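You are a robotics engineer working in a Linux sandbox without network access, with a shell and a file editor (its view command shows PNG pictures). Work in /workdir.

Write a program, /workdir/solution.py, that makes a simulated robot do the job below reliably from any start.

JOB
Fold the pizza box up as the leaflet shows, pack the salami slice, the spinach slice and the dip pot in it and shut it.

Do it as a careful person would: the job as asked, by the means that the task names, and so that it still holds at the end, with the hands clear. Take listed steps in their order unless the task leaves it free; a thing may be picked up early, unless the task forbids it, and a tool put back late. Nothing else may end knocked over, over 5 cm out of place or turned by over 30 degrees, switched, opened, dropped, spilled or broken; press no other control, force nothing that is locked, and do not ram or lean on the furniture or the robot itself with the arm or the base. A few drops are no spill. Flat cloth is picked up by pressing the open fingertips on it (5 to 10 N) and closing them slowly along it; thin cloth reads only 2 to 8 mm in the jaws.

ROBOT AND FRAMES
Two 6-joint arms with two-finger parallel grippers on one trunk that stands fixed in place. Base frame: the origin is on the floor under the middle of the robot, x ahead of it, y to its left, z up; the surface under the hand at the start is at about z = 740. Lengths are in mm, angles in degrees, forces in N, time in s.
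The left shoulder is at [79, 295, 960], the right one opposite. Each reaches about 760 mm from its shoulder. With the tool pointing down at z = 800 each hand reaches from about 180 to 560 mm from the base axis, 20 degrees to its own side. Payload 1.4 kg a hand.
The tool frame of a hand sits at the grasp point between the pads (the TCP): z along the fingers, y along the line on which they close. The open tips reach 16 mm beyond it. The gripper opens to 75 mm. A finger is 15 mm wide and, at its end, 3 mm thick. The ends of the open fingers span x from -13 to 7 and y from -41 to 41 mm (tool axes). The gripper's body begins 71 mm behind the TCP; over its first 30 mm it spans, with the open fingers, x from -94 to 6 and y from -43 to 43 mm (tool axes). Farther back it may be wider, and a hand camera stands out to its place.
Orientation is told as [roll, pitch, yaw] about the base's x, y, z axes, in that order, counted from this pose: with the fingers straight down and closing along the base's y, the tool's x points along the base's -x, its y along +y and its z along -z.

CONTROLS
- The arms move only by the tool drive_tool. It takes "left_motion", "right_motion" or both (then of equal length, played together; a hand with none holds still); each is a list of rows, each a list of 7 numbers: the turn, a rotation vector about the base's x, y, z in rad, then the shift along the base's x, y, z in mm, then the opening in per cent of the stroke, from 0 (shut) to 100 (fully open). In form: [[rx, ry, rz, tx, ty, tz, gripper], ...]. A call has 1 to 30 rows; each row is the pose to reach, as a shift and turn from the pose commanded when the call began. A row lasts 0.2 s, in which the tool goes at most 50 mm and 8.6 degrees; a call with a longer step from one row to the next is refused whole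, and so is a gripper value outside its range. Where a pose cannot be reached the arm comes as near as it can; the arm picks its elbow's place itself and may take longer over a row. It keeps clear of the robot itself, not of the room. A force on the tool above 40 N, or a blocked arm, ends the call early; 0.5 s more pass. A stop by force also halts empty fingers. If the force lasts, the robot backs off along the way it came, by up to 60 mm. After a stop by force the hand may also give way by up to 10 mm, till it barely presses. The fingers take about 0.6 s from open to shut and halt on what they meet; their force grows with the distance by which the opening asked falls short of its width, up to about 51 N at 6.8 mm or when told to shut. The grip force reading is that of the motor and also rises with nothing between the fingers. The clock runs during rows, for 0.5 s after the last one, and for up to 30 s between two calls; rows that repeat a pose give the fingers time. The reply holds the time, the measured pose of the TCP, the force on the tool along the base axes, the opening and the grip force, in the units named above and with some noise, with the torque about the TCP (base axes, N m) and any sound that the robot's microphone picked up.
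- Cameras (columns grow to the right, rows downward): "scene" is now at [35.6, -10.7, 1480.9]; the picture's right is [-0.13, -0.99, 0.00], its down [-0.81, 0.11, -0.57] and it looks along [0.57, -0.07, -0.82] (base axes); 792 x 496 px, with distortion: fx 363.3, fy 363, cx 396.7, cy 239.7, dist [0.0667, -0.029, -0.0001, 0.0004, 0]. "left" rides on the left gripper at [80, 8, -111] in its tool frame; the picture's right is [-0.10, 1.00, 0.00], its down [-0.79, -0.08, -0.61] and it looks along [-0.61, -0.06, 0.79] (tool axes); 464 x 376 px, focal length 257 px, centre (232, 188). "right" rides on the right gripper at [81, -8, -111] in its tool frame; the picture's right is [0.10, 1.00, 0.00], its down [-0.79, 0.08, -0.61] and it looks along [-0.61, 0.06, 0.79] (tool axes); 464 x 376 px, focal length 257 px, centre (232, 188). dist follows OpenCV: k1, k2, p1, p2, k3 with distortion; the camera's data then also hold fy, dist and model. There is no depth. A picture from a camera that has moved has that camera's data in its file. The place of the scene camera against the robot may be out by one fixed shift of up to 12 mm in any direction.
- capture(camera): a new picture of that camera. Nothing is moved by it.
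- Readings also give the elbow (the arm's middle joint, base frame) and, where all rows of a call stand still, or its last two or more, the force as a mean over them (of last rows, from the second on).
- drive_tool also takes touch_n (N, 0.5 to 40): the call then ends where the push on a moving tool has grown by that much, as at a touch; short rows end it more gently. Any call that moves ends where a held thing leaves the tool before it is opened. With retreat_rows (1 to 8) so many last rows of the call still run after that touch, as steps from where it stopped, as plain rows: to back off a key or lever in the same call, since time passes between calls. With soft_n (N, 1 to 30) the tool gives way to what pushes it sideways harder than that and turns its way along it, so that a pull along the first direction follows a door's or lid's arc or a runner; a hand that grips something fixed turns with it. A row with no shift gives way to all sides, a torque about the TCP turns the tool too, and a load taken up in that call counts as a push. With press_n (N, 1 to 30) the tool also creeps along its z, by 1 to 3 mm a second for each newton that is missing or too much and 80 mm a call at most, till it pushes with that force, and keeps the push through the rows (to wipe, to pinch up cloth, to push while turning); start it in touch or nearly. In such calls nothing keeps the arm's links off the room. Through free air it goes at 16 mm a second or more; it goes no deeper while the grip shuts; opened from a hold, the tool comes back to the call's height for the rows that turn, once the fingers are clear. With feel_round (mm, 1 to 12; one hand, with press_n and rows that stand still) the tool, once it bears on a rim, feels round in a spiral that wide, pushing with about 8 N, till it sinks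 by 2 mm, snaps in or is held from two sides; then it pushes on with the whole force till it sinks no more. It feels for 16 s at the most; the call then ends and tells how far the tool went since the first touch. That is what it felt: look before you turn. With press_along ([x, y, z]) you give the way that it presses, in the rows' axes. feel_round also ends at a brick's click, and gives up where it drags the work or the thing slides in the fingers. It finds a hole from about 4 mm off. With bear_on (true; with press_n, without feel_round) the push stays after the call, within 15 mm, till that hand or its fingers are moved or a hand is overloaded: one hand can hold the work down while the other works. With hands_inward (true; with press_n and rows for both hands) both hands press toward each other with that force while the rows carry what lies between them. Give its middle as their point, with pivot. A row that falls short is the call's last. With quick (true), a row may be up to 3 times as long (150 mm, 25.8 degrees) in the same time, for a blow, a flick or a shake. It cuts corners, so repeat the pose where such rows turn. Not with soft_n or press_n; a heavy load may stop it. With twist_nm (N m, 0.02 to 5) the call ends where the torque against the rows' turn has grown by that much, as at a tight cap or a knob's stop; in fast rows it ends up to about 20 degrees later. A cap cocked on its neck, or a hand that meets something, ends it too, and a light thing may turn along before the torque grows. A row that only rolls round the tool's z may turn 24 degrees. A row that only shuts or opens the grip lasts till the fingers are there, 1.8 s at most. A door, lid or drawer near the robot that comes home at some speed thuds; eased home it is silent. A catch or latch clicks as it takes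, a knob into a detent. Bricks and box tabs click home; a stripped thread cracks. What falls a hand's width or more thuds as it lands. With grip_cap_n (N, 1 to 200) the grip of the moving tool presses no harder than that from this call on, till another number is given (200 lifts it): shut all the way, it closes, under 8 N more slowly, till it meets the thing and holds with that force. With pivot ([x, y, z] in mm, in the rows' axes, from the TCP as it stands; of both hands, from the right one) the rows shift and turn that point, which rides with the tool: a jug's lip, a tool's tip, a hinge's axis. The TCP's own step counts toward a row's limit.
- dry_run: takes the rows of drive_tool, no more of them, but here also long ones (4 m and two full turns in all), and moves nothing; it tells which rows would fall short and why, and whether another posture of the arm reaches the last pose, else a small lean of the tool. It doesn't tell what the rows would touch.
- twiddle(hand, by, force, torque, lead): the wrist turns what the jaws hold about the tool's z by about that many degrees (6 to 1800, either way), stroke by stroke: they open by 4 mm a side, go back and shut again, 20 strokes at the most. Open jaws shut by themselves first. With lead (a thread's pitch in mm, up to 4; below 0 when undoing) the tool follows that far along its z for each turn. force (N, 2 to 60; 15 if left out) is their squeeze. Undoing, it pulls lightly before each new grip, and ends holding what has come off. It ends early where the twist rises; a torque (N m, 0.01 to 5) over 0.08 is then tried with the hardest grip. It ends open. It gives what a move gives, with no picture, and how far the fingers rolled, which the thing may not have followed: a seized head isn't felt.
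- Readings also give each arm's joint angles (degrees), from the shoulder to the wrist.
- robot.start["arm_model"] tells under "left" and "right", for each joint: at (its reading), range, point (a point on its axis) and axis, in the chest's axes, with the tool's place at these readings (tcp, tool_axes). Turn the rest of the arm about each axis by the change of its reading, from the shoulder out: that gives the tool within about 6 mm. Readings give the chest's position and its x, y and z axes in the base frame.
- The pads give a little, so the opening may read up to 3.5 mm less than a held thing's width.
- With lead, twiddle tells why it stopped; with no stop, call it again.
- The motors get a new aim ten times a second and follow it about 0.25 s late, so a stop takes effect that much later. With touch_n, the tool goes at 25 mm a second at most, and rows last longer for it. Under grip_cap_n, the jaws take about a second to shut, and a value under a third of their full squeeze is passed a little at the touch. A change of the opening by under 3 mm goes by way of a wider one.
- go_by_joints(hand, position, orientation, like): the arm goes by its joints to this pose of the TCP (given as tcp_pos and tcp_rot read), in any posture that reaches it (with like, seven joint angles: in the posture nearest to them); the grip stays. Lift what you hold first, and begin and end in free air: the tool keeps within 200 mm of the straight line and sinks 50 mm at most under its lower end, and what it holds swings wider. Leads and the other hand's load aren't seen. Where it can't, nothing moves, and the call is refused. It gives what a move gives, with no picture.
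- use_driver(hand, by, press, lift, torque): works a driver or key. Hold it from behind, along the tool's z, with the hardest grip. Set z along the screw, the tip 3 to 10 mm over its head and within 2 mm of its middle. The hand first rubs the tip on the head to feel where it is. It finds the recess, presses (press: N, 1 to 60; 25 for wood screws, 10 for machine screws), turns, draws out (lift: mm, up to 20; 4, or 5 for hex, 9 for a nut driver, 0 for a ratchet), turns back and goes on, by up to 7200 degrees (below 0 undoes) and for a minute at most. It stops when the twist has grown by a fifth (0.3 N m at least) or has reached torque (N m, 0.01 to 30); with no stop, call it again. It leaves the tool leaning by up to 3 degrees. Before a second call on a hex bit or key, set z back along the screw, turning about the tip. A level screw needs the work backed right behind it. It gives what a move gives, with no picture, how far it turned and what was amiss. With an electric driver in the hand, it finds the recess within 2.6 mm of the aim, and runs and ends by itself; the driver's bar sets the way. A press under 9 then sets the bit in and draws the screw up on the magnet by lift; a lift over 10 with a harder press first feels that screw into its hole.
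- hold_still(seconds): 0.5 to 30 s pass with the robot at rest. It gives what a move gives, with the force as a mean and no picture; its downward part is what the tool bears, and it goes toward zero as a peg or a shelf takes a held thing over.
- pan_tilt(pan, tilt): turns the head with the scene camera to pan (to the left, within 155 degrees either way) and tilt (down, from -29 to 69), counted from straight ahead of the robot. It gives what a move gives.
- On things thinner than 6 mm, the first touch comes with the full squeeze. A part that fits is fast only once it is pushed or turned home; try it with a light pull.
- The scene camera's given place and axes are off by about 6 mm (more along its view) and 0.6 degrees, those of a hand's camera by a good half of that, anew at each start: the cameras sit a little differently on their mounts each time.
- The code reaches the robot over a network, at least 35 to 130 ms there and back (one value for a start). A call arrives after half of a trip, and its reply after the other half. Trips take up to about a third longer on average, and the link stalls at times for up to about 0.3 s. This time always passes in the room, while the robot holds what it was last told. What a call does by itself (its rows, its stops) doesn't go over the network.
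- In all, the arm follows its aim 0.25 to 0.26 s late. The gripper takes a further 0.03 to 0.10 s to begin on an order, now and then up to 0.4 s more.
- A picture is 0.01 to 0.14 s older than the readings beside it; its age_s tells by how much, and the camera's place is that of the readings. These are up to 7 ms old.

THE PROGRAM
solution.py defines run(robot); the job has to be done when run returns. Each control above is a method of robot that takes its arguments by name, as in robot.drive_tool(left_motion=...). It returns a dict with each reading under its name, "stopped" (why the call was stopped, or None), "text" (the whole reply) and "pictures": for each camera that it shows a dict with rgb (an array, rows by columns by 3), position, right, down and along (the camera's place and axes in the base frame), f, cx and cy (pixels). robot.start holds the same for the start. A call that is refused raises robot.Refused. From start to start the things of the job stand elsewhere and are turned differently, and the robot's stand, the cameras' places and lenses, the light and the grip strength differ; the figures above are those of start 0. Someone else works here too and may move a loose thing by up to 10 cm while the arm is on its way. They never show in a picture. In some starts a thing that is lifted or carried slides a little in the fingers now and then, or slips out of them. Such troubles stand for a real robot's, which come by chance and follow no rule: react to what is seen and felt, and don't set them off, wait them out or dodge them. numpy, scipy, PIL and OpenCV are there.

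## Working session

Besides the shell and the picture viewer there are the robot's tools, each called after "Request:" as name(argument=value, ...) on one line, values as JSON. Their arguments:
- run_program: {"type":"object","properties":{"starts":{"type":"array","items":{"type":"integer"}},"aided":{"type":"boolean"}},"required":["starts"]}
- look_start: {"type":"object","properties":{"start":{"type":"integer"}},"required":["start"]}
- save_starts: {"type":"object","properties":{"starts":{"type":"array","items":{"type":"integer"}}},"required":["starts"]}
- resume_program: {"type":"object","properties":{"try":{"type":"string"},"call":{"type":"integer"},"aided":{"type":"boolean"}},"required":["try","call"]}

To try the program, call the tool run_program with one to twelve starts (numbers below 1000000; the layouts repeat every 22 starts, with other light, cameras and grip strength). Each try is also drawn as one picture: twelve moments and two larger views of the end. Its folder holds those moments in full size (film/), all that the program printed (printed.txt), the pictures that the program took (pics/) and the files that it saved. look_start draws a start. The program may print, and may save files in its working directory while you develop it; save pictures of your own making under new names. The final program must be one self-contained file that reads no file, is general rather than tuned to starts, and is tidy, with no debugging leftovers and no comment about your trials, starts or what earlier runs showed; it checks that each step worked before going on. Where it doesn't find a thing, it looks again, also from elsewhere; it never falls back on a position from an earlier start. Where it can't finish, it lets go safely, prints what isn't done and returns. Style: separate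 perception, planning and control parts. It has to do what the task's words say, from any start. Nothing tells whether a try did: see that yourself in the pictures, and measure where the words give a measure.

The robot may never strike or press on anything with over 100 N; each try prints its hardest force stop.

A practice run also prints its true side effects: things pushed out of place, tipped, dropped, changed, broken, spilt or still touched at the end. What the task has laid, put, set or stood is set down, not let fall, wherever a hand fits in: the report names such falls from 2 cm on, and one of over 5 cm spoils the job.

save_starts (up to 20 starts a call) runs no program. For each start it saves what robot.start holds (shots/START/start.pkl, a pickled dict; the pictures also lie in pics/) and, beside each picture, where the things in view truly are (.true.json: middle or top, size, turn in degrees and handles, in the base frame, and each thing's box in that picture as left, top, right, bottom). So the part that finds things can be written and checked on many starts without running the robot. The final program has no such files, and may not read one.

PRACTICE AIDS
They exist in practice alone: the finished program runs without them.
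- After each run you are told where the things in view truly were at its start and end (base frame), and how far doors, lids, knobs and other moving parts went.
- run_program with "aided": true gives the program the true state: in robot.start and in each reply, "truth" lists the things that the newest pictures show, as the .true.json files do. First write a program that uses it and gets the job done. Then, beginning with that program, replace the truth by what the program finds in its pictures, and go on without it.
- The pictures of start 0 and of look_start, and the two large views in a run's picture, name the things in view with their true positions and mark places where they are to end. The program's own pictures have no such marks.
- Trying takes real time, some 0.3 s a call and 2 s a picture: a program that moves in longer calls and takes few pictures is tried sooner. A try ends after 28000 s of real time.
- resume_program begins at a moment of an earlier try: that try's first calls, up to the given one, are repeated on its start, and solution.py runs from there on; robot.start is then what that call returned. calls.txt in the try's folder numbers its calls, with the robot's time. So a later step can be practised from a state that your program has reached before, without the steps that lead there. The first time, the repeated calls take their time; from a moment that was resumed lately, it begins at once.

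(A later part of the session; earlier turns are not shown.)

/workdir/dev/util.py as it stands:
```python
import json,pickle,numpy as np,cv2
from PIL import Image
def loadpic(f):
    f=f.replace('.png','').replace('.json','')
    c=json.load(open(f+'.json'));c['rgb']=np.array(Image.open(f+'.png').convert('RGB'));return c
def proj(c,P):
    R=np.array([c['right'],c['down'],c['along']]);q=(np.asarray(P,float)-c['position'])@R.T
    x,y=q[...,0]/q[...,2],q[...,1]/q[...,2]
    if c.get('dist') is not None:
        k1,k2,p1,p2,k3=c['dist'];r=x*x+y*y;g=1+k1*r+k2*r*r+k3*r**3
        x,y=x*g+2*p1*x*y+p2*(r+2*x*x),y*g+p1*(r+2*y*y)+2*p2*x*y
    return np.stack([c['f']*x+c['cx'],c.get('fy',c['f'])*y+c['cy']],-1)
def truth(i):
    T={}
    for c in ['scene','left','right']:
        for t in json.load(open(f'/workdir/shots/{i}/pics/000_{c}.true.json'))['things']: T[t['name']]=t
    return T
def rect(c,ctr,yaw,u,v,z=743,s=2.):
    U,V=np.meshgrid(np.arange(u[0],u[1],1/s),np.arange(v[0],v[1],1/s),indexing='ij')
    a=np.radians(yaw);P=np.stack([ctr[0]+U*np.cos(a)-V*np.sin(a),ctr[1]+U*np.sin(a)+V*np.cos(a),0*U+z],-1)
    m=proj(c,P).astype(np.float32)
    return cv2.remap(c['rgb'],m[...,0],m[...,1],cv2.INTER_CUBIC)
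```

```bash
cd /workdir; cat src/e_job.py
```

```text
# =====================================================================================
# The job
# =====================================================================================

@dataclass
class Step:
    """A step of the job: how it is planned and done, the rest angles that it should leave,
    and the least that will do for the sum of the first `counted` of them."""
    title: str
    plan: object
    act: object
    leaves: dict
    least: float = 0.0
    attempts: int = 6
    counted: int = 1


class Job:
    SURVEY = {"left": [(40, -5, 90, 83, 90, 0), (28, 14, 76, 82, 97, -90), (42, 14, 76, 82, 97, 85), (48, 28, 52, 80, 90, 0)],
              "right": [(55, 12, 75, 82, 90, 0), (48, 25, 48, 80, 90, 0), (42, 32, 53, 82, 85, -70), (20, 22, 64, 80, 90, 0)]}

    def __init__(self, robot):
        self.tracker, self.room = Tracker(), Room()
        self.hands = Hands(robot, self.tracker, self.room)
        self.packed, self.drawn, self.lid_height = {}, False, np.inf
        self.steps = [
            *(self.flap_step(f"{side} side", 152, 85, 79) for side in HANDS),
            self.flap_step("inner wall", 0, 18, 13),
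            *(self.ear_step(f"{side} front ear", 144, 78) for side in HANDS),
            Step("roll the front wall", roll_task, self.roll_front, {"front wall": 89, "wall top": 80, "inner wall": 100}, 82, 4),
            *(self.ear_step(f"{side} back ear", 148, 82) for side in HANDS),
            self.flap_step("lid flap", 108, 58, 48),
            *(self.flap_step(f"{side} lid wing", 160, 88, 83) for side in HANDS),
            Step("raise the lid", raise_task, self.raise_lid, {"back wall": 38, "lid": 34}, 27),
        ]

    @property
    def box(self):
        return self.tracker.box

    def flap_step(self, name, last, rest, least):
        return Step(f"fold the {name}", lambda box: flap_task(box, name),
                    lambda option: self.fold_flap(option, name, last), {name: rest}, least, 16)

    def ear_step(self, name, last, least):
        return Step(f"fold the {name}", lambda box: ear_task(box, name, last + 6 * (box.angles[name] > 70)),
                    self.fold_ear, {name: least + 5}, least)

    def run(self):
        unfinished = "find the things on the table"
        try:
            self.survey()
            while self.steps:
                unfinished = self.steps[0].title
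                self.fold(self.steps[0])
                self.steps.pop(0)
            while len(self.packed) < len(FOODS):
                name = min(set(FOODS) - set(self.packed), key=lambda name: remoteness(self.room.things[name][0][:3, 3]))
                unfinished = f"pack the {name}"
                self.persist(9, lambda: self.pack(name))
            unfinished = "shut the lid"
            self.persist(4, self.shut)
            print("The box is folded, packed and shut.")
        except Trouble as trouble:
            print(f"Not done: {unfinished}, and what comes after it ({trouble}).")
            self.hands.withdraw()
        with contextlib.suppress(Trouble):
            self.hands.park(*HANDS)

    def persist(self, attempts, attempt):
        """Repeats an attempt till it reports success, freeing the hands after each mishap."""
        reason = "it did not hold"
        for _ in range(attempts):
            try:
                if attempt():
                    return
            except Impasse:
                raise
            except Trouble as trouble:
                reason = trouble
                self.hands.withdraw()
        raise Trouble(reason)

    # ----- looking round

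    def survey(self):
        """Finds the box and what stands about it, and learns the errors of the arms from these views."""
        views = []
        for swing in (0, 12, -8):
            for hand in HANDS:
                self.hands.park(other_hand(hand))
                for q in self.SURVEY[hand]:
                    self.hands.travel(hand, np.add(q, [swing, 0, 0, 0, 0, 0]), STROKE)
                    views.append(self.hands.snap(hand))
                if hand not in self.tracker.mounts:
                    self.tracker.find_mount(views[-4:])
            if len(self.tracker.find(views[-8:])) >= 5:
                corner, leaflet, board = find_fixtures([self.tracker.prepare(view) for view in views], self.box)
                if leaflet is not None and board is not None:
                    break
        else:
            raise Trouble("the box, the leaflet or the board was not found")
        self.room.furnish(corner, leaflet, board)
        self.tracker.leaflet = leaflet
        for name in FOODS:
            self.note_food(name, find_food(views, name, board, 200, self.support))
        for name in FOODS:
            self.locate(name)

    def support(self, where):
        """How high above the table a thing lies at a place."""
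        for frame_, size in ((self.box.where, np.array([160, 170, CARD])), self.room.things["board"]):
            if (np.abs((invert(frame_) @ where)[:2, 3]) < size[:2] / 2 + 12).all():
                return size[2]
        return 0.0

    def note_food(self, name, where):
        if where is not None:
            self.room.things.pop(name, None)
            self.packed.pop(name, None)
            inside = invert(self.box.where) @ where
            if np.abs(inside[:2, 3]).max() < 80:
                self.packed[name] = inside
            else:
                self.room.things[name] = (where, FOODS[name])
        return where is not None

    def locate(self, name):
        """Looks for a food where it was last seen, then about the box and the board."""
        board = self.room.things["board"]
        last = self.box.where @ self.packed[name] if name in self.packed else self.room.things.get(name, board)[0]
        for around in (last, self.box.where, board[0]):
            for views in self.hands.looks(around[:3, 3], 3):
                if self.note_food(name, find_food(views, name, around, 200, self.support)):
                    return
        raise Trouble(f"the {name} was not found")

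    # ----- bringing the box within reach

    def arrange(self, task, later=()):
        """The best option for a task, after sliding the box to a better place if need be; None if there is none."""
        for _ in range(4 * bool(task.options)):
            option = choose(self.room, task, self.box.where)
            fits = self.room.space(task.cloud, task.needs, self.box.where) > 2
            if fits and option.margin >= GOOD:
                return option
            margin, goal = find_station(self.room, self.box, task, [plan() for plan in later])
            if fits and option.margin > max(ENOUGH, margin - 2):
                return option
            if margin < ENOUGH:
                break
            self.slide_box(goal)
        return None

    def slide_box(self, goal):
        hands, start = self.hands, self.box.where
        hand, key, path = plan_slide(self.room, self.box, goal)
        if len(path) < 2:
            raise Trouble("the box cannot be moved")
        hands.park(other_hand(hand))
        loose = key.but(squeeze=0)
        hands.approach(hand, loose.idle(70), loose.idle(0 if key.squeeze else 8))
        hands.do(hand, [key.but(gap=12, squeeze=0), key, key, key] if key.squeeze else key.touchdown())
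        keys = [key.placed(invert(start) @ place) for place in path]
        drag = -0.5 * key.force[2] * unit(keys[-1].point - key.point + 1e-6 * X)
        end = keys[-1].but(squeeze=0)
        hands.do(hand, [*(each.but(force=each.force + drag) for each in keys + keys[-1:] * 3), end, end.idle(), end.idle(4), end.idle(70)], 15)
        self.tracker.expect(replace(self.box, where=path[-1]))
        hands.measure()

    # ----- folding

    def fold(self, step):
        """Does a step, and does it again till its creases are seen to rest where they should."""
        def later_task(count):
            box = self.box
            for each in self.steps[:count]:
                box = box.folded(each.leaves)
            return lambda: self.steps[count].plan(box)

        def attempt():
            if self.hands.doubted:
                self.hands.measure()
            option = self.arrange(step.plan(self.box), [later_task(count) for count in range(1, min(3, len(self.steps)))])
            if not option:
                raise Impasse("there is no place for the box at which the hands can do it")
            try:
                self.hands.park(option.hand if option.holds else other_hand(option.hand))
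                step.act(option)
                self.tracker.expect(self.box.folded(step.leaves))
            except Trouble as trouble:
                print(f"Trying to {step.title}: {trouble}.")
                self.hands.withdraw()
            self.hands.measure(*step.leaves)
            return sum(self.box.angles[name] for name in list(step.leaves)[:step.counted]) >= step.least

        self.persist(step.attempts, attempt)
        if "front wall" in step.leaves:
            self.tracker.lock(Roll.LATCHED)

    def fold_flap(self, option, name, last):
        """Crimps a panel that lies low; strokes one that stands high enough over, as it springs back by a good third."""
        hands, hand, flap, rest = self.hands, option.hand, option.move, self.box.angles[name]
        low = rest < 27
        hands.approach(hand, flap.hover(), (flap.straddle() if low else flap.reach(rest)).idle(8))
        for keys, grip in flap.crimp() if low else flap.stroke(rest, last + 7 * (rest > 72)):
            hands.do(hand, keys, grip_cap_n=grip)
        if keys[-1].gap < 30:
            hands.wait(2 + 6 * (rest > 72))
        hands.do(hand, flap.release(keys))

    def fold_ear(self, option):
        hands, hand, ear = self.hands, option.hand, option.move
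        hands.hold(other_hand(hand), option.holds[0])
        hands.approach(hand, ear.hover(), ear.reach()[0].idle(26))
        hands.do(hand, ear.reach(), 15)
        hands.grip(hand, 0)
        if hands.gap(hand) < 1:
            raise Trouble("the ear is not in the jaws")
        hands.do(hand, ear.fold(ear.first, ear.last))
        hands.wait(8)
        hands.do(hand, ear.leave(), 15)
        hands.park(hand)
        hands.let_go()

    def roll_front(self, option):
        """Rolls the double wall; the other hand first holds the box, then presses the tabs into their slots."""
        hands, hand, roll = self.hands, option.hand, option.move
        helper, (hold, press) = other_hand(hand), option.holds
        hands.hold(helper, hold)
        hands.approach(hand, *roll.come)
        hands.heard = ""
        hands.do(hand, roll.up, 12)
        hands.do(hand, roll.over, 12)
        for _ in range(6):
            with contextlib.suppress(Trouble):
                hands.do(hand, roll.seat(hands.gap(hand), hands.tip(hand)[2, 3] - TABLE), 12)
            if hands.gap(hand) < 13 and hands.tip(hand)[2, 3] < TABLE + 22:
                break
        before = hands.tip(hand)[:3, 3]
        hands.let_go()
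        shifted = shift((hands.tip(hand)[:3, 3] - before) * [1, 1, 0]) @ self.box.where
        self.tracker.expect(Box(shifted, self.box.angles).folded(Roll.PINCHED))
        hands.approach(helper, press.idle(50), press.idle(8), unsure=4)
        for force in (0, 4, 8, 14, 18, 22, 25, 28):
            if hands.heard.count("click") < 2:
                hands.do(helper, [press.but(force=-force * UP)], 8)
                hands.wait(0.5 + force / 10)
        hands.do(helper, [press.idle(), press.idle(40)], 15)
        hands.park(helper)
        hands.do(hand, roll.leave, 12)

    def raise_lid(self, option):
        hands, hand, move = self.hands, option.hand, option.move
        hands.hold(other_hand(hand), option.holds[0])
        hands.approach(hand, *move.come)
        for keys in (move.lift, move.push, move.leave):
            hands.do(hand, keys, 15)
        hands.let_go()

    def shut(self):
        """True once the lid has been felt to lie level with the walls, and is seen to stay down."""
        self.lid_height = np.inf
        self.fold(Step("shut the lid", shut_task, self.shut_lid, {"back wall": 87, "lid": 93}, Shut.TUCKED, 5, 2))
        return self.lid_height < 58

    def shut_lid(self, option):
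        hands, hand, move = self.hands, option.hand, option.move
        if not option.holds:
            hands.hold(hand, move)
            hands.wait(25)
            self.lid_height = hands.tip(hand)[2, 3] - TABLE
            hands.let_go()
            return
        helper, tuck = other_hand(hand), option.holds[0]
        hands.approach(helper, *tuck.come)
        hands.do(helper, [tuck.stop], 10)
        hands.holding = {helper: tuck.stop.placed(self.box.where)}
        hands.go(hand, move.hover)
        hands.do(hand, move.push, 15)
        hands.holding = {hand: move.push[-1].placed(self.box.where)}
        hands.do(helper, [tuck.stop.moved(-30 * Y), tuck.come[0]], 15)
        self.tracker.expect(Box(self.box.where @ shift(-8 * Y), self.box.angles).folded(Shut.UPRIGHT))
        hands.measure("lid", "lid flap")
        hover, near, *bend = tuck.bend(self.box.angles["lid"], self.box.angles["lid flap"])
        hands.go(helper, hover)
        hands.do(helper, [near], 15)
        hands.settle(helper, near, self.box.where, 2.5)
        hands.do(helper, bend, 12)
        hands.holding = {helper: tuck.horn.placed(self.box.where)}
        hands.do(hand, move.cross, 15)
        hands.holding = {hand: move.press.placed(self.box.where)}
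        hands.do(helper, tuck.leave, 6)
        hands.wait(25)
        hands.let_go()

    # ----- packing

    def pack(self, name):
        """Puts a food into the box; true once it is seen to lie there."""
        hands = self.hands
        if hands.doubted:
            hands.measure()
        self.locate(name)
        if name in self.packed:
            return True
        option = self.arrange(pack_task(self.room, self.box, name, self.packed), [lambda: shut_task(self.box)])
        if not option:
            self.draw_nearer(name)
            return False
        hands.park(other_hand(option.hand))
        self.put_in(option.hand, option.move, name, self.pick(option.hand, option.move, name))
        self.note_food(name, self.box.where @ option.move.slot)
        hands.measure()
        self.locate(name)
        return name in self.packed

    def draw_nearer(self, name):
        """Draws the board a little way toward the robot, once only."""
        hands, things = self.hands, self.room.things
        hand, keys = plan_drag(self.room, name, obstacles_of(carry(self.box.where, standing(self.box))))
        if self.drawn or not keys:
            raise Trouble(f"the {name} cannot be reached")
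        hands.park(other_hand(hand))
        hands.travel(hand, ARMS[hand].joints(keys[0].tip()), keys[0].gap)
        hands.play({hand: keys}, np.eye(4), 10)
        self.drawn = True
        things.update({each: (shift(keys[-1].point - keys[0].point) @ where, size) for each, (where, size) in things.items()})
        hands.measure()

    def pick(self, hand, move, name):
        """Grips a food after a close look, which tells best where it lies between the jaws, and gives that place."""
        hands, where, across = self.hands, self.room.things[name][0], move.grasp.axes[:, 1] * [1, 1, 0]
        hands.travel(hand, ARMS[hand].joints(where @ move.wide.idle(60).tip()), STROKE)
        seen = find_food([self.tracker.prepare(hands.snap(hand))], name, where, 24, self.support)
        if seen is None or apart(seen, where)[0] > 22 or abs(sind(yaw_of(seen) - yaw_of(where))) > 0.2:
            raise Trouble(f"the {name} is not where it was")
        offset = invert(where) @ seen
        where = where @ pose(turn(UP, (yaw_of(offset) + 90) % 180 - 90), across * (across @ offset[:3, 3]))
        hands.play({hand: [move.wide.idle(28)]}, where)
        hands.settle(hand, move.wide.idle(28), where, 2)
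        hands.play({hand: [move.wide] * 2}, where, 8)
        hands.grip(hand, 0, grip_cap_n=14)
        self.check_grip(hand, move)
        return where

    def check_grip(self, hand, move):
        if abs(self.hands.gap(hand) - move.grasp.gap) > 12:
            raise Trouble("the food is not in the jaws")

    def slippage(self, hand, move, name):
        """How far the gripped food is seen to lie along the pads from where it should, in its own frame."""
        meant, along = self.hands.tip(hand) @ invert(move.grasp.tip()), unit(np.cross(move.grasp.axes[:, 1], UP))
        seen = find_food([self.tracker.prepare(self.hands.snap(hand))], name, meant, 24, lambda _: meant[2, 3] - TABLE)
        return NOWHERE if seen is None else along * np.clip(along @ carry(invert(meant), seen[:3, 3]), -25, 25)

    def put_in(self, hand, move, name, source):
        """Sets the gripped food down in the box, or back where it lay if the box has gone."""
        hands, way = self.hands, move.way(hand, source, self.box.where)
        try:
            hands.play({hand: way}, np.eye(4), 15)
            self.check_grip(hand, move)
            hands.make_sure(hand, load=move.load)
            down = move.down.moved(-move.slot[:3, :3] @ self.slippage(hand, move, name))
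            hands.do(hand, [down.idle(move.LIFT), down.idle(62)], 15)
            hands.settle(hand, down.idle(62), self.box.where)
        except Trouble:
            self.check_grip(hand, move)
            reached = np.argmin([apart(key.tip(), hands.tip(hand))[0] for key in way])
            hands.play({hand: way[reached::-1]}, np.eye(4), 15)
            self.set_down(hand, move.grasp, source)
            raise
        self.set_down(hand, down, self.box.where)

    def set_down(self, hand, key, where):
        loose = key.but(gap=key.gap + 8, squeeze=0)
        self.hands.play({hand: [key.idle(8), key.idle(2), *[key.idle(-1)] * 2]}, where, 10)
        self.hands.play({hand: [*[loose] * 4, loose.idle(Carry.LIFT + 10)]}, where, 12)


def run(robot):
    Job(robot).run()
```

```bash
cd /workdir; cat src/d_ctrl.py
```

```text
# =====================================================================================
# Control
# =====================================================================================

FULL_GRIP = 200


class Trouble(Exception):
    """A move or a step did not go as planned."""


class Impasse(Trouble):
    """Another attempt would be of no use."""


class Driver:
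    """Turns keys into the robot's rows and keeps track of what each arm was last told."""

    DOWNWARD = np.diag([-1.0, 1, -1])

    def __init__(self, robot):
        self.robot, self.reply, self.heard = robot, robot.start, ""
        self.told = {hand: self.reading(hand) for hand in HANDS}
        self.opening = {hand: min(self.gap(hand), STROKE) for hand in HANDS}
        self.trim, self.adrift = {hand: np.zeros(6) for hand in HANDS}, set()

    def reading(self, hand):
        axes = Rotation.from_euler("xyz", self.reply[hand + "_tcp_rot"], degrees=True).as_matrix()
        return pose(axes @ self.DOWNWARD, self.reply[hand + "_tcp_pos"])

    def read_joints(self, hand):
        return IDEAL_ARMS[hand].joints(self.reading(hand) @ TIP)

    def aim(self, hand):
        return IDEAL_ARMS[hand].joints(self.told[hand] @ TIP)

    def joints(self, hand):
        return ARMS[hand].from_motors(self.read_joints(hand))

    def tip(self, hand):
        return ARMS[hand].forward(self.joints(hand))

    def gap(self, hand):
        return self.reply[hand + "_finger_gap"]

    def play(self, ways, where, speed=30.0, **options):
        """Moves hands through their keys, given in the frame `where`, by at most `speed` mm a row."""
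        aims = {}
        for hand, keys in ways.items():
            arm, keys = ARMS[hand], [key.placed(where) for key in keys]
            aims[hand] = [(arm.aim(arm.joints(key.tip()), key.force, key.point), key.gap - key.squeeze)
                          for key in keys]
        self.follow(aims, speed, **options)

    def settle(self, hand, key, where, within=1.0):
        """In free air, trims the aims until the hand, which friction holds back, stands at the key."""
        arm, goal = ARMS[hand], where @ key.tip()
        for _ in range(4):
            if max(apart(self.tip(hand), goal) / [within, 0.5 * within]) < 1:
                break
            self.trim[hand] = np.clip(self.trim[hand] + arm.joints(goal) - self.joints(hand), -1.5, 1.5)
            self.play({hand: [key]}, where)

    def follow(self, aims, speed=45.0, **options):
        """Moves hands together through their pairs of joint aims and openings."""
        moments = [{hand: (IDEAL_ARMS[hand].forward(q + self.trim[hand]) @ invert(TIP), max(opening, 0))
                    for hand, (q, opening) in zip(aims, moment)} for moment in zip(*aims.values())]
        while moments:
            rows = self.rows(moments, speed)
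            moments = rows[self.send(rows[:30], options):]

    def rows(self, moments, speed):
        rows, before = [], {hand: (self.told[hand], self.opening[hand]) for hand in HANDS}
        for after in moments:
            count = 1 + max(int(max(apart(before[hand][0], after[hand][0]) / [speed, 8])) for hand in after)
            for t in np.arange(1, count + 1) / count:
                rows.append({hand: (between(before[hand][0], after[hand][0], t),
                                    (1 - t) * before[hand][1] + t * after[hand][1]) for hand in after})
            before = after
        return rows

    def send(self, rows, options):
        """Gives the number of rows done. Card that gives way in the jaws ends a call early, which is no harm."""
        motions = {}
        for hand in rows[0]:
            start = self.told[hand]
            motions[hand + "_motion"] = [
                [*np.radians(to_vector(goal[:3, :3] @ start[:3, :3].T)).tolist(), *(goal - start)[:3, 3].tolist(),
                 float(np.clip(100 * opening / STROKE, 0, 100))] for goal, opening in (row[hand] for row in rows)]
        try:
            self.hear(self.robot.drive_tool(**motions, **options))
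        except self.robot.Refused as refusal:
            raise Trouble(f"a move was refused: {refusal}")
        row = re.search(r"row (\d+)", self.reply["stopped"] or "")
        done = min(max(int(row[1]), 1), len(rows)) if row else len(rows)
        for hand, (goal, opening) in rows[done - 1].items():
            self.told[hand], self.opening[hand] = goal, opening
        self.check()
        return done

    def hear(self, reply):
        self.reply = reply
        self.heard += reply["text"]

    def check(self):
        """After a stop, or a row that fell short, the robot counts from about where its hands really are."""
        stopped, short = self.reply["stopped"] or "", [hand for hand in HANDS if f"{hand} hand out of reach" in self.reply["text"]]
        for hand in HANDS if stopped else short:
            self.told[hand] = self.reading(hand)
            self.adrift.add(hand)
        if short or stopped and "left the tool" not in stopped:
            raise Trouble(f"a move ended early: {stopped or 'out of reach'}")

    def anchor(self, hand):
        """In free air, tells the robot the very pose from which a hand's next rows count."""
        turned = Rotation.from_matrix(self.told[hand][:3, :3] @ self.DOWNWARD).as_euler("xyz", degrees=True)
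        with contextlib.suppress(self.robot.Refused):
            self.hear(self.robot.go_by_joints(hand=hand, position=self.told[hand][:3, 3].tolist(), orientation=turned.tolist(),
                                              like=list(self.reply[hand + "_joint angles"])))
            self.adrift.discard(hand)

    def grip(self, hand, opening, **options):
        self.send([{hand: (self.told[hand], opening)}], options)

    def wait(self, seconds):
        self.hear(self.robot.hold_still(seconds=seconds))
        self.check()

    def snap(self, hand):
        picture = self.robot.capture(camera=hand)["pictures"][hand]
        return View(picture, hand, {each: self.read_joints(each) for each in HANDS}, {each: self.gap(each) for each in HANDS})


class Hands(Driver):
    """Moves about the box: free travel, holding it with one hand while the other works, and looking at it."""

    def __init__(self, robot, tracker, room):
        super().__init__(robot)
        self.tracker, self.room, self.holding, self.unknown = tracker, room, {}, ()
        self.doubted = self.confirmed = False

    def obstacles(self, hand):
        """The other arm and the box, whose creases may have sprung back if they have not been seen since."""
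        other, box = other_hand(hand), self.tracker.box
        shapes = [box.sprung(self.unknown, share) for share in np.linspace(0.4, 1, 7)]
        arm = bulk(ARMS[other], self.joints(other), self.aim(other), self.gap(other))
        return np.vstack([obstacles_of(arm, ARMS[other].radii), obstacles_of(carry(box.where, standing(*shapes)), 4)])

    def travel(self, hand, goal, gap):
        arm, self.trim[hand] = ARMS[hand], np.zeros(6)
        way = self.room.route(arm, self.joints(hand), np.asarray(goal, float), gap, self.obstacles(hand))
        self.follow({hand: [(arm.aim(q), gap) for q in [*way, way[-1], way[-1]]]}, grip_cap_n=FULL_GRIP)
        if hand in self.adrift:
            self.anchor(hand)

    def park(self, *hands):
        for hand in hands:
            if np.abs(self.joints(hand) - PARKED).max() > 8:
                self.travel(hand, PARKED, self.opening[hand])

    def go(self, hand, key):
        self.travel(hand, ARMS[hand].joints(self.tracker.box.where @ key.tip()), key.gap)

    def do(self, hand, keys, speed=30.0, **options):
        """Plays keys given in the box frame, while a holding hand takes up their sideways push."""
        keys = [key.placed(self.tracker.box.where) for key in keys]
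        ways = {other: [hold.but(force=hold.force - 0.8 * key.force * [1, 1, 0]) for key in keys]
                for other, hold in self.holding.items()}
        self.play({**ways, hand: keys}, np.eye(4), speed, **options)

    def make_sure(self, hand, unsure=1.5, load=None):
        """Makes sure by a close look, past the points of a load, that the box is still there."""
        view = self.tracker.prepare(self.snap(hand))
        if load is not None:
            view.hide(carry(self.tip(hand), 1.15 * load))
        if not self.tracker.refine(view, unsure) and not self.confirmed:
            self.doubted = True
            raise Trouble("the box is not where it was")

    def approach(self, hand, hover, near=None, unsure=1.5):
        """Goes over the work, looks, and comes to rest near it."""
        self.go(hand, hover)
        self.make_sure(hand, unsure)
        if near:
            self.do(hand, [near], 20)
            self.settle(hand, near, self.tracker.box.where)

    def hold(self, hand, key):
        self.approach(hand, key.idle(70))
        self.do(hand, [key.idle(10), *key.touchdown()], 15)
        self.holding = {hand: key.placed(self.tracker.box.where)}

    def let_go(self):
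        holding, self.holding = self.holding, {}
        for hand, key in holding.items():
            self.play({hand: [key.idle(), key.idle(8), key.idle(70)]}, np.eye(4), 20)

    def withdraw(self):
        """Frees the hands, a holding one last: each eases off, opens and backs out along its fingers."""
        for hand in sorted(HANDS, key=lambda hand: hand in self.holding):
            self.holding.pop(hand, None)
            self.trim[hand] = np.zeros(6)
            for height in (140, 40):
                tip, gap = invert(self.tracker.box.where) @ self.tip(hand), STROKE * (self.gap(hand) > 1)
                keys = [Key(carry(tip, -back * UP), tip[:3, :3], gap) for back in (2, 4, 6, 8, 10, 12, 30, 50, 70, 90)]
                q, aim, gaps = postures(ARMS[hand], keys, self.tracker.box.where)
                keys = keys[:np.cumprod((ARMS[hand].slack(aim) > 1) & (self.room.margin(ARMS[hand], q, aim, gaps) > -4)).sum()]
                if tip[2, 3] < height and keys:
                    with contextlib.suppress(Trouble):
                        self.do(hand, keys, grip_cap_n=FULL_GRIP)

    def looks(self, target, count):
        """Yields a growing list of views of a point, each from another side."""
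        views, free = [], [hand for hand in HANDS if hand not in self.holding]
        for _ in range(count):
            hand, q = viewpoint(self.room, target, views, {each: self.joints(each) for each in free},
                                {each: self.obstacles(each) for each in free})
            self.park(*set(free) - {hand})
            self.travel(hand, q, STROKE)
            views.append(self.tracker.prepare(self.snap(hand)))
            yield views

    def measure(self, *creases):
        """Finds where the box now lies and how far these creases are folded."""
        box, self.unknown = self.tracker.box, creases
        target = carry(box.where, box.cloud(creases or ["floor"]).mean(0) * [0.7, 0.8, 0.7])
        if not any(len(views) > 1 and self.tracker.follow(views[-3:], creases) for views in self.looks(target, 6)):
            raise Trouble("the box cannot be made out")
        self.unknown = ()
        self.confirmed, self.doubted = self.doubted and max(apart(box.where, self.tracker.box.where)) < 5, False
```

```bash
cd /workdir; cat src/a_geom.py
```

```text
"""Folds a pizza box from its flat blank, packs two slices and a dip pot in it and shuts it.

Parts: geometry and models, perception, planning, control, and the job itself.
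Lengths are in mm, angles in degrees, forces in N. Poses are 4 x 4 matrices.
The box frame lies on the table under the middle of the box's floor:
x to the box's right, y toward the lid, z up.
"""
import contextlib
import copy
import itertools
import re
from dataclasses import dataclass, field, replace

import cv2
import numpy as np
from scipy.optimize import least_squares
from scipy.spatial.distance import cdist
from scipy.spatial.transform import Rotation

# =====================================================================================
# Geometry and models
# =====================================================================================

X, Y, UP = np.eye(3)
NOWHERE = np.zeros(3)
HANDS = ("left", "right")
TABLE = 740.0


def sind(angle):
    return np.sin(np.radians(angle))


def cosd(angle):
    return np.cos(np.radians(angle))


def atand(rise, run):
    return np.degrees(np.arctan2(rise, run))


def unit(vector):
    vector = np.asarray(vector, float)
    return vector / np.linalg.norm(vector, axis=-1, keepdims=True)


def turn(axis, angle):
    """Rotation matrix about an axis; an array of angles gives an array of matrices."""
    cross = np.cross(np.eye(3), unit(axis))
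    angle = np.asarray(angle, float)[..., None, None]
    return np.eye(3) + sind(angle) * cross + (1 - cosd(angle)) * (cross @ cross)


def from_vector(degrees):
    return Rotation.from_rotvec(degrees, degrees=True).as_matrix()


def to_vector(matrix):
    return Rotation.from_matrix(matrix).as_rotvec(degrees=True)


def frame(z, x):
    """Axes with the given z, and x as near as may be to the given one."""
    z, x = unit(z), np.asarray(x, float)
    x = unit(x - z * (x @ z))
    return np.column_stack([x, np.cross(z, x), z])


def pose(axes, place):
    axes, place = np.asarray(axes), np.asarray(place)
    result = np.zeros(np.broadcast_shapes(axes.shape[:-2], place.shape[:-1]) + (4, 4))
    result[..., :3, :3], result[..., :3, 3], result[..., 3, 3] = axes, place, 1
    return result


def shift(vector):
    return pose(np.eye(3), vector)


def about(point, axes):
    """A turn about a point."""
    return pose(axes, point - axes @ point)


def on_table(x, y, yaw, height=0.0):
    return pose(turn(UP, yaw), np.stack(np.broadcast_arrays(x, y, TABLE + height), -1))


def yaw_of(matrix):
    return atand(matrix[..., 1, 0], matrix[..., 0, 0])


def carry(where, points):
    """Points given in a frame, in the axes in which that frame is given."""
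    place = where[..., :3, 3]
    return np.asarray(points, float) @ np.swapaxes(where[..., :3, :3], -1, -2) + (
        place if where.ndim == 2 else place[..., None, :])


def grid(*ranges):
    return np.stack(np.meshgrid(*ranges, indexing="ij"), -1).reshape(-1, len(ranges)).astype(float)


def apart(first, second):
    """The distance and the angle between two poses."""
    return np.linalg.norm([(second - first)[:3, 3], to_vector(second[:3, :3] @ first[:3, :3].T)], axis=1)


def between(first, second, share):
    spin = to_vector(second[:3, :3] @ first[:3, :3].T)
    return pose(from_vector(share * spin) @ first[:3, :3], (first + share * (second - first))[:3, 3])


invert = np.linalg.inv
STROKE = 75.0
TIP = shift([0, 0, 16.0])


def other_hand(hand):
    return HANDS[hand == "left"]


def hand_balls(side):
    """Balls that cover a hand: x, y, z from between the fingertips, radius, share of the gap in y."""
    finger = [(0, 1, -8, 6), (-9, 3, -26, 9), (-4, 6, -50, 11), (-30, 6, -50, 13),
              (-6, 11, -74, 14), (-40, 11, -72, 14), (-78, 11, -76, 15)]
    balls = [(x, s * y, z, r, s / 2) for x, y, z, r in finger for s in (-1, 1)]
    balls += [(x, y, -96, 14, 0) for x in (-84, -44, -5) for y in (-29, 0, 29)]
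    balls += [(-44, 0, z, 32, 0) for z in (-128, -160, -192)]
    balls += [(88, 8 * side, -133, 20, 0), (25, 3 * side, -137, 9, 0), (52, 5 * side, -137, 9, 0)]
    return np.array(balls, float)


class Arm:
    """One arm's kinematics. Poses are those of the point between the fingertips."""

    LOW = np.array([-148, -88, 28, -88, 2, -118.0])
    HIGH = np.array([173, 118, 175, 88, 178, 118.0])
    STIFFNESS = np.radians([80, 80, 80, 10, 10, 10.0]) * 1000
    UPPER, FORE, BEND, WRIST = 264.0, 252.24, 13.76, 74.1
    HAND = np.array([43.9, 0, 182.3])
    WEIGHT_AT = np.array([[-44, 0, -130.0]])
    ERROR_SPREADS = np.array([0.45, 0.4, 0.5, 2.7, 1.6, 1.6, 2, 1.5, 1.5, 0.25, 0.2, 0.25, 0.3, 0.3, 0.3])
    STAND_SHIFTS = np.array([[5.1, 1, 4.6, 4, -0.9, -0.3], [1.4, 1.4, -0.2, 0, -2, 0.7], [-1.7, -1.6, -0.2, -0.4, 0.5, 0.1]])

    def __init__(self, name):
        self.name = name
        self.side = 1.0 if name == "left" else -1.0
        self.base = np.array([60, 300 * self.side, 960.0])
        self.offsets, self.flex, self.stand = np.zeros(6), np.zeros(6), shift(self.base)
        self.shape = hand_balls(self.side)
        self.radii = np.r_[self.shape[:, 3], 33, 33, 30, [37] * 9, 50, [38] * 4]

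    def calibrate(self, errors):
        """Takes in how the real arm differs from what its motors tell: six joint offsets, a shift
        and a tilt of its stand (the shift goes with the offsets), and the wrist's sag."""
        self.offsets = errors[:6]
        moved = self.STAND_SHIFTS @ self.offsets * [1, self.side, 1] + errors[6:9] - 2.4 * UP
        self.stand = pose(turn(Y, errors[9] - 1.07), self.base + moved)
        self.flex = np.array([0, 0.13, 0.12, 0.65 + errors[10], 1.1 + errors[11], 0]) / 100

    def chain(self, q):
        """The tip's pose, and a point on each joint's axis and that axis, at joint angles q."""
        q, s = np.asarray(q, float), self.side
        swing = self.stand[:3, :3] @ turn(UP, -s * q[..., 0])
        upper, fore, wrist = (swing @ turn(Y, q[..., 1:k].sum(-1)) for k in (2, 3, 4))
        hand = wrist @ turn(X, -s * (q[..., 4] - 90)) @ turn(UP, -s * q[..., 5])
        shoulder = self.stand[:3, 3] + 20 * swing[..., 0]
        elbow = shoulder + self.UPPER * upper[..., 2]
        pitch = elbow + fore @ np.array([-60, 0, 245.0])
        yaw = pitch + self.WRIST * wrist[..., 2]
        points = np.stack([self.stand[:3, 3] + 0 * shoulder, shoulder, elbow, pitch, yaw, yaw], -2)
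        axes = np.stack([-s * swing[..., 2], *[swing[..., 1]] * 3, -s * wrist[..., 0], -s * hand[..., 2]], -2)
        return pose(hand, yaw + hand @ self.HAND), points, axes

    def forward(self, q):
        return self.chain(q)[0]

    def joints(self, tip):
        """Joint angles for a tip pose; beyond reach the elbow comes out below its range."""
        tip = invert(self.stand) @ tip
        s, axes = self.side, tip[..., :3, :3]
        centre = tip[..., :3, 3] - axes @ self.HAND
        swing = atand(centre[..., 1], centre[..., 0])
        axes = turn(UP, -swing) @ axes
        pitch = atand(axes[..., 0, 2], axes[..., 2, 2]) % 360
        lean = np.degrees(np.arcsin(np.clip(axes[..., 1, 2], -1, 1)))
        axes = turn(X, lean) @ turn(Y, -pitch) @ axes
        roll = atand(axes[..., 1, 0], axes[..., 0, 0])
        out = np.hypot(centre[..., 0], centre[..., 1]) - 20 - self.WRIST * sind(pitch)
        rise = centre[..., 2] - self.WRIST * cosd(pitch)
        stretch = (out ** 2 + rise ** 2 - self.UPPER ** 2 - self.FORE ** 2) / (2 * self.UPPER * self.FORE)
        bend = np.degrees(np.arccos(np.clip(stretch, -1, 1)))
        lift = atand(out, rise) - atand(self.FORE * sind(bend), self.UPPER + self.FORE * cosd(bend))
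        elbow = bend + self.BEND - 40 * np.maximum(stretch - 1, 0)
        return np.stack([-s * swing, lift, elbow, pitch - lift - elbow, 90 + s * lean, -s * roll], -1)

    def slack(self, q):
        """Degrees left to the nearest end of a joint's range."""
        return np.minimum(q - self.LOW, self.HIGH - q).min(-1)

    def aim(self, q, force=NOWHERE, point=NOWHERE):
        """The angles to ask of the motors so that the soft joints stand at q and exert a force at a point."""
        tip, points, axes = self.chain(q)
        sag = -self.flex * np.cross(axes, carry(tip, self.WEIGHT_AT) - points)[..., 2]
        levers = np.cross(axes, point[..., None, :] - points)
        return q - self.offsets - sag + (levers * force[..., None, :]).sum(-1) / self.STIFFNESS

    def from_motors(self, angles):
        q = angles + self.offsets
        return q + angles - self.aim(q)

    def balls(self, q, gap):
        """Middles of the balls (of size self.radii) that cover the hand and the arm."""
        tip, points, axes = self.chain(q)
        local = self.shape[:, :3] + np.asarray(gap, float)[..., None, None] * self.shape[:, 4:] * Y
        hand = local @ np.swapaxes(tip[..., :3, :3], -1, -2) + tip[..., None, :3, 3]
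        shoulder, elbow, pitch, yaw = (points[..., k, :] for k in (1, 2, 3, 4))
        rest = [yaw + self.side * d * axes[..., 4, :] for d in (45, 75, 0)]
        rest += [pitch + d * axes[..., 3, :] for d in (-12, 12)]
        rest += [pitch + t * (elbow - pitch) for t in np.linspace(0.13, 1, 8)]
        rest += [elbow + t * (shoulder - elbow) for t in (0.14, 0.28, 0.41, 0.53)]
        return np.concatenate([hand, np.stack(rest, -2)], -2)


ARMS = {name: Arm(name) for name in HANDS}
IDEAL_ARMS = {name: Arm(name) for name in HANDS}
BEAM = np.array([[-65, -430, 798], [160, 430, 893.0]])
CARD = 3.0
BOARD = np.array([140, 250, 10.0])
FOODS = {"salami slice": np.array([50, 112, 20.0]), "spinach slice": np.array([50, 112, 20.0]),
         "dip pot": np.array([51, 51, 24.0])}
LEAFLET_FACE = turn(X, -20) @ UP


class Panel:
    """A convex panel of the flat blank: its crease's middle, the way out from it, and its outline."""

    def __init__(self, parent, crease, out, outline):
        self.parent = parent
        self.crease, self.out = np.array([*crease, CARD / 2]), np.array([*out, 0.0])
        self.axis = np.cross(self.out, UP)
        self.corners = np.array([(x, y, CARD / 2) for x, y in outline])
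        self.length = ((self.corners - self.crease) @ self.out).max()
        edges = np.roll(self.corners, -1, 0) - self.corners
        self.middles = self.corners + edges / 2
        self.normals = np.vstack([unit(np.cross(edges, UP)), UP, -UP])
        self.levels = np.r_[(self.normals[:-2] * self.corners).sum(1), CARD, 0]
        self.cut = np.zeros(len(self.levels), bool)
        counts = (np.linalg.norm(edges, axis=1) / 4).astype(int)
        edge = np.repeat(np.arange(len(edges)), counts)
        shares = np.concatenate([(np.arange(count) + 0.5) / count for count in counts])
        self.rim, self.rim_way = self.corners[edge] + shares[:, None] * edges[edge], unit(edges[edge])
        inner = self.corners.mean(0) + grid(*[np.arange(-60, 61, 30)] * 2, [0])
        self.spots = np.vstack([self.rim[::3], inner[self.outside(inner) < 0]])

    def outside(self, points):
        """About how far points lie outside the panel."""
        return (points @ self.normals.T - self.levels).max(-1)

    def meet(self, eye, rays):
        """How far along each ray it meets the panel, and on which of its faces."""
        speeds = self.normals @ rays.T + 1e-9
        depths = (self.levels - self.normals @ eye)[:, None] / speeds
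        entries = np.where(speeds < 0, depths, -np.inf)
        entry = entries.max(0)
        hit = (entry > 0) & (entry < np.where(speeds > 0, depths, np.inf).min(0))
        return np.where(hit, entry, np.inf), entries.argmax(0)


def blank():
    def whole(*half):
        return [*half, *((-x, y) for x, y in half[::-1])]

    panels = {
        "floor": Panel("", (0, 0), (1, 0), whole((91.5, -96.5), (91.5, 96.5))),
        "front wall": Panel("floor", (0, -96.5), (0, -1), whole((93, -145.5), (93, -96.5))),
        "wall top": Panel("front wall", (0, -145.5), (0, -1), whole((89, -152.5), (89, -145.5))),
        "inner wall": Panel("wall top", (0, -152.5), (0, -1), whole((86, -199.5), (89, -152.5))),
        "back wall": Panel("floor", (0, 96.5), (0, 1), whole((91.5, 96.5), (91.5, 145.5))),
        "lid": Panel("back wall", (0, 145.5), (0, 1), whole((87, 145.5), (87, 329))),
        "lid flap": Panel("lid", (0, 329), (0, 1), whole((82, 329), (71, 369))),
    }
    for name, s in (("right", 1), ("left", -1)):
        def mirror(*points):
            return [(s * x, y) for x, y in points][::s]

        side = name + " side"
        panels[side] = Panel("floor", (s * 91.5, 0), (s, 0), mirror(
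            (91.5, -93.5), (141, -93.5), (141, 93.5), (91.5, 93.5)))
        panels[name + " front ear"] = Panel(side, (s * 116, -93.5), (0, -1), mirror(
            (94, -93.5), (94, -153.5), (128, -153.5), (139.3, -133), (139.3, -93.5)))
        panels[name + " back ear"] = Panel(side, (s * 116, 93.5), (0, 1), mirror(
            (94, 93.5), (139.3, 93.5), (139.3, 128), (128, 148.5), (94, 148.5)))
        panels[name + " lid wing"] = Panel("lid", (s * 87, 250), (s, 0), mirror(
            (87, 148), (100, 154), (112, 167), (121, 181), (128, 196), (128, 308), (87, 322)))
        panels[name + " tab"] = Panel("inner wall", (s * 50, -199.5), (0, -1), mirror(
            (33, -199.5), (33, -202.3), (68, -202.3), (68, -199.5)))
    for name, panel in panels.items():
        joined = [other for key, other in panels.items() if other.parent == name or key == panel.parent]
        beyond = panel.middles + 0.4 * panel.normals[:-2]
        panel.cut[:-2] = np.min([other.outside(beyond) for other in joined], 0) > 0
    return panels


PANELS = blank()


@dataclass
class Box:
    """Where the box lies and how far each crease is folded."""
    where: np.ndarray
    angles: dict = field(default_factory=lambda: dict.fromkeys(PANELS, 0.0))

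    def folded(self, angles):
        return Box(self.where, {**self.angles, **angles})

    def sprung(self, names, share):
        return self.folded({name: share * self.angles[name] for name in names})

    def frames(self):
        """For each panel, the move from its place in the flat blank to its place in the box frame."""
        frames = {"": np.eye(4)}
        for name, panel in PANELS.items():
            frames[name] = frames[panel.parent]
            if self.angles[name]:
                frames[name] = frames[name] @ about(panel.crease, turn(panel.axis, self.angles[name]))
        del frames[""]
        return frames

    def cloud(self, names=PANELS):
        """Points on panels, in the box frame."""
        frames = self.frames()
        return np.vstack([carry(frames[name], PANELS[name].spots) for name in names])

    def meet(self, eye, rays, names=PANELS):
        """How far along each ray (box frame) it meets the box, and how white that looks there:
        1 on a lit face, 0.5 on one in shadow, 0 on a brown cut edge."""
        frames = self.frames()
        nearest, white = np.full(len(rays), np.inf), np.zeros(len(rays))
        for name in names:
            panel, axes = PANELS[name], frames[name][:3, :3]
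            depth, face = panel.meet(carry(invert(frames[name]), eye), rays @ axes)
            low = eye[2] + np.minimum(depth, 1e4) * rays[:, 2] < 10
            lit = (panel.normals @ axes[2])[face] > np.where(low, 0.5, -0.2)
            white = np.where(depth < nearest, ~panel.cut[face] * (0.5 + 0.5 * lit), white)
            nearest = np.minimum(depth, nearest)
        return nearest, white
```

```bash
cd /workdir/dev; cat lib.py; cat ed.py; cat mk; cat rs.py; cat pm.py
```

```text
import sys,glob,pickle,time;sys.path.insert(0,'/workdir/dev')
from util import loadpic,truth,Image
for f in sorted(glob.glob('/workdir/src/*.py')): exec(compile(open(f).read(),f,'exec'))
np.set_printoptions(suppress=True,linewidth=200,precision=2)
def campose(c): return pose(np.array([c['right'],c['down'],c['along']]).T,c['position'])
def rundir(n,s=None): return glob.glob(f'/workdir/runs/{n:03d}_start{"*" if s is None else s}')[0]
def shots(R,off=0):
    """(hand, picture, log entry, driver) for each hand picture of a run"""
    L=pickle.load(open(R+'/log.pkl','rb'));out=[];k=0
    for f in sorted(glob.glob(R+'/pics/*_left.png')+glob.glob(R+'/pics/*_right.png')):
        h=f[:-4].split('_')[-1];c=loadpic(f);c['file']=f
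        for j in range(k,len(L)):
            d=Driver.__new__(Driver);d.reply=L[j]['o']
            if np.linalg.norm(carry(invert(d.reading(h)),c['position'])-[80.5,8*ARMS[h].side,-111])<1.5: out.append((h,c,L[min(j+1,len(L)-1)],d));k=j;break
    return out
def overlay(view,box,span=3,zoom=1):
    im=np.clip(view.rgb*185*(.55+.45*view.free[...,None]),0,255).astype(np.uint8);im=cv2.resize(im,None,fx=zoom,fy=zoom,interpolation=cv2.INTER_CUBIC)
    o=Outline(view,box,1.6);s,f,e,n=o.match(view,box,span);p=view.project(o.points(box),box.where);good=f&(abs(((p-e)*n).sum(1))<1.6)
    for q,g in zip(p[s],good[s]): cv2.circle(im,tuple(((q+.5)*zoom*4-2).astype(int).tolist()),4,(0,200,0) if g else (255,0,0),-1,shift=2)
    return im
def sheet(ims,cols,scale=1):
    ims=[cv2.resize(i,None,fx=scale,fy=scale,interpolation=cv2.INTER_AREA) for i in ims];ims+=[ims[0]*0]*(-len(ims)%cols)
    Image.fromarray(np.vstack([np.hstack(ims[k:k+cols]) for k in range(0,len(ims),cols)])).save('/tmp/a.png')
def truebox(T):
    b=T['pizza box'];return Box(on_table(*b['centre'][:2],b['yaw'])).folded({n:T[n]['now'] for n in PANELS if n in T})
def load(R):
    out=[]
    for h,c,e,d in shots(R):
        v=View(c,h,{g:d.read_joints(g) for g in HANDS},{g:d.gap(g) for g in HANDS});v.T=e['T'];v.file=c['file'];out.append(v)
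    return out
def xyw(W): return np.r_[W[:2,3],yaw_of(W)].round(1) if W is not None else None
def surveyed(i):
    V=load(rundir(50,i));t=Tracker()
    for h in HANDS: t.find_mount([v for v in V if v.hand==h])
    ok=t.find(V);return t,V,ok
def restore(R,n):
    S=pickle.load(open(f'{R}/state_{n}.pkl','rb'));t=Tracker();t.__dict__.update(S['tracker']);t.calibrate_arms();room=Room();room.__dict__.update(S['room']);return t,room,S
def records(R,kind):
    C=pickle.load(open(R+'/rec.pkl','rb'));F=sorted(glob.glob(R+'/pics/*_left.png')+glob.glob(R+'/pics/*_right.png'),key=lambda f:int(f.split('/')[-1].split('_')[0]));F=F[len(F)-len(C['views']):]
    for k,n,d,idx,a in C['calls']:
        if k==kind:
            t=Tracker();t.__dict__.update(d);t.calibrate_arms()
            def views(idx=idx):
                V=[]
                for i in idx:
                    p,h,m,g,T=C['views'][i];v=View(dict(p,rgb=np.array(Image.open(F[i]).convert('RGB'))),h,m,g);v.T=T;V.append(t.prepare(v))
                return V
            yield n,t,views,a
def allviews(R,n=999):
    C=pickle.load(open(R+'/rec.pkl','rb'));F=sorted(glob.glob(R+'/pics/*_left.png')+glob.glob(R+'/pics/*_right.png'),key=lambda f:int(f.split('/')[-1].split('_')[0]));F=F[len(F)-len(C['views']):];V=[]
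    for f,(p,h,m,g,T) in list(zip(F,C['views']))[:n]:
        v=View(dict(p,rgb=np.array(Image.open(f).convert('RGB'))),h,m,g);v.T=T;V.append(v)
    return V
def sub(f,a,b,n=1):
    import glob
    p=glob.glob(f'/workdir/src/{f}*.py')[0];s=open(p).read();assert s.count(a)==n,(f,s.count(a),a[:60]);open(p,'w').write(s.replace(a,b))
def span(f,a,z,b):
    """replace from a up to (not including) z"""
    import glob
    p=glob.glob(f'/workdir/src/{f}*.py')[0];s=open(p).read();assert s.count(a)==1,(f,s.count(a),a[:60]);i=s.index(a);j=s.index(z,i+1) if z else len(s);open(p,'w').write(s[:i]+b+s[j:])
#!/usr/bin/env python3
"""mk [stop=TEXT] [from=RUN_START/N] [max=N] [x=devfile]"""
import sys,glob,base64,zlib
a=dict(x.split('=') for x in sys.argv[1:]);W='/workdir/'
s=''.join(open(f).read() for f in sorted(glob.glob(W+'src/*.py'))+[W+'dev/tap.py',W+'dev/job.py']+([W+'dev/'+a['x']+'.py'] if 'x' in a else []))
st=None
if 'from' in a:
    r,n=a['from'].split('/');r,i=r.split('_');st=base64.b64encode(zlib.compress(open(f'{W}runs/{int(r):03d}_start{i}/state_{n}.pkl','rb').read())).decode()
open(W+'solution.py','w').write(s+f"\nSTATE={st!r}\nSTOP={a.get('stop')!r}\nMAXN={a.get('max',9999)}\n")
compile(s,'s','exec')
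from pm import *
for i in map(int,sys.argv[1:]):
    job,m=oracle(i);job.survey();box=job.box
    for s in job.steps[:-1]: box=box.folded(s.leaves)
    box=replace(box,where=on_table(400,60,25)) if job.room.space(box.cloud(),BEARING,on_table(400,60,25))>0 else box
    task=raise_task(box);t0=time.time();mm,g=find_station(job.room,box,task,[]);o=choose(job.room,task,g)
    print(i,round(mm,1),xyw(g),'cost %.1f'%o.cost,o.move.slide,round(yaw_of(pose(o.move.swing,NOWHERE))),job.room.margins(o.hand,o.keys,g).round().astype(int),'%.0fs'%(time.time()-t0),flush=True)
"""planner mock with oracle perception: python3 pm.py START..."""
from lib import *
import traceback,lib
from k0 import Rt,rpy,Ro,margin as kmargin
class Mock:
    class Refused(Exception): pass
    def __init__(s,st): s.start=dict(st);s.o=dict(st);s.n=0;s.rows=0;s.notes=[]
    def out(s,text=''): s.n+=1;s.o=dict(s.o,text=text,stopped=None);return s.o
    def drive_tool(s,**k):
        for h in HANDS:
            if h+'_motion' in k:
                p,R=np.array(s.o[h+'_tcp_pos']),Rt(s.o[h+'_tcp_rot']);s.o=dict(s.o);rows=np.array(k[h+'_motion']);s.rows+=len(rows)
                P=pose(Ro.from_rotvec(rows[:,:3]).as_matrix()@R,p+rows[:,3:6])@TIP;m=IDEAL_ARMS[h].slack(IDEAL_ARMS[h].joints(P)).min();r=rows[-1]
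                if m<0: LINE.append('UNREACH%s%.1f%s'%(h[0],m,'/'.join(f.name for f in traceback.extract_stack()[-7:-3])))
                s.o[h+'_tcp_pos']=list(p+r[3:6]);s.o[h+'_tcp_rot']=list(rpy(Ro.from_rotvec(r[:3]).as_matrix()@R));was=s.o[h+'_finger_gap'];s.o[h+'_finger_gap']=r[6]*.75
                if was==50 and r[6]==0: s.o[h+'_finger_gap']=50
                elif len(rows)==1 and r[6]==0: s.o[h+'_finger_gap']=50 if k.get('grip_cap_n') else 3
        return s.out()
    def hold_still(s,**k): return s.out('click click')
def say(*a): print(*a,flush=True)
def oracle(i,seed=0):
    T=FIX[i][1];st=pickle.load(open(f'/workdir/shots/{i}/start.pkl','rb'));m=Mock(st);job=Job(m);W=lambda t,h=0,dy=0:on_table(*t['centre'][:2],t['yaw']+dy,h);dice=np.random.default_rng(seed)
    def survey():
        job.tracker.expect(Box(W(T['pizza box'])));job.room.furnish(*FIX[i][0])
        for n in FOODS: job.room.things[n]=(W(T[n],10,-90),FOODS[n])
        job.hands.park(*HANDS)
    class V:
        def __init__(s,h): s.camera=job.hands.tip(h)@shift([80,0,-127])
        def hide(s,p): pass
    done=set()
    def follow(views,names):
        b=job.box
        if len(names)==1 and b.angles[names[0]]>50 and names[0] not in done and 'ear' not in names[0]: done.add(names[0]);b=b.folded({names[0]:36})
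        if names==('back wall','lid') and b.angles['lid']<60: b=b.folded({'back wall':33,'lid':30})
        if 'lid flap' not in names or len(names)==1: b=replace(b,where=b.where@on_table(*dice.normal(0,[3,3,1.2]),-TABLE))
        job.tracker.expect(b);return True
    job.survey=survey;job.locate=lambda n:None;job.hands.snap=V;job.tracker.follow=follow;job.tracker.refine=lambda *v:True;job.tracker.prepare=lambda v:v
    route=job.room.route
    def rt(arm,a,b,gap,others):
        way=route(arm,a,b,gap,others);mm=job.room.margin(arm,way,arm.aim(way),gap,others)
        if mm.min()<-3: LINE.append('ROUTE%.0f(%.0f,%.0f)%s'%(mm.min(),mm[0],mm[-1],'/'.join(f.name for f in traceback.extract_stack()[-4:-2])))
        return way
    job.room.route=rt
    return job,m
FIX=pickle.load(open('/workdir/dev/fix2.pkl','rb'))
lib.find_food=lambda v,n,around,*a:around
lib.print=lambda *a:LINE.append('"%s"'%a)
def watch(name,show):
    f=globals()[name]
    def g(*a,**k):
        t0=time.time();r=f(*a,**k);LINE.append(show(r,a));return r
    setattr(lib,name,g)
LINE=[]
watch('find_station',lambda r,a:'ST%.0f'%r[0]+('' if r[1] is None else '[%d,%d,%d]'%tuple(xyw(r[1]).round())))
watch('plan_slide',lambda r,a:'SL%s%d%s'%(r[0][0],len(r[2]),'p' if r[1].squeeze else ''))
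watch('plan_drag',lambda r,a:'DRAG%s%d'%(r[0][0],len(r[1])))
if __name__=='__main__':
  for i in map(int,sys.argv[1:]):
    job,m=oracle(i%22,i);f=job.fold;p=job.pack;t0=time.time()
    def fold(step): LINE.append('|'+''.join(w[0] for w in step.title.split()[2:])+':');f(step)
    def pack(n): LINE.append('|'+n[:3]+':');return p(n)
    job.fold,job.pack=fold,pack;ar=job.arrange
    def arrange(*a):
        r=ar(*a);LINE.append('%s%.0f'%(r.hand[0],r.margin) if r else 'NONE');return r
    job.arrange=arrange
    try: job.run()
    except Exception: traceback.print_exc()
    say(i,' '.join(LINE).replace('(0s)','').replace('(1s)',''),'calls',m.n,'rows',m.rows,'t',round(time.time()-t0));LINE.clear()
```

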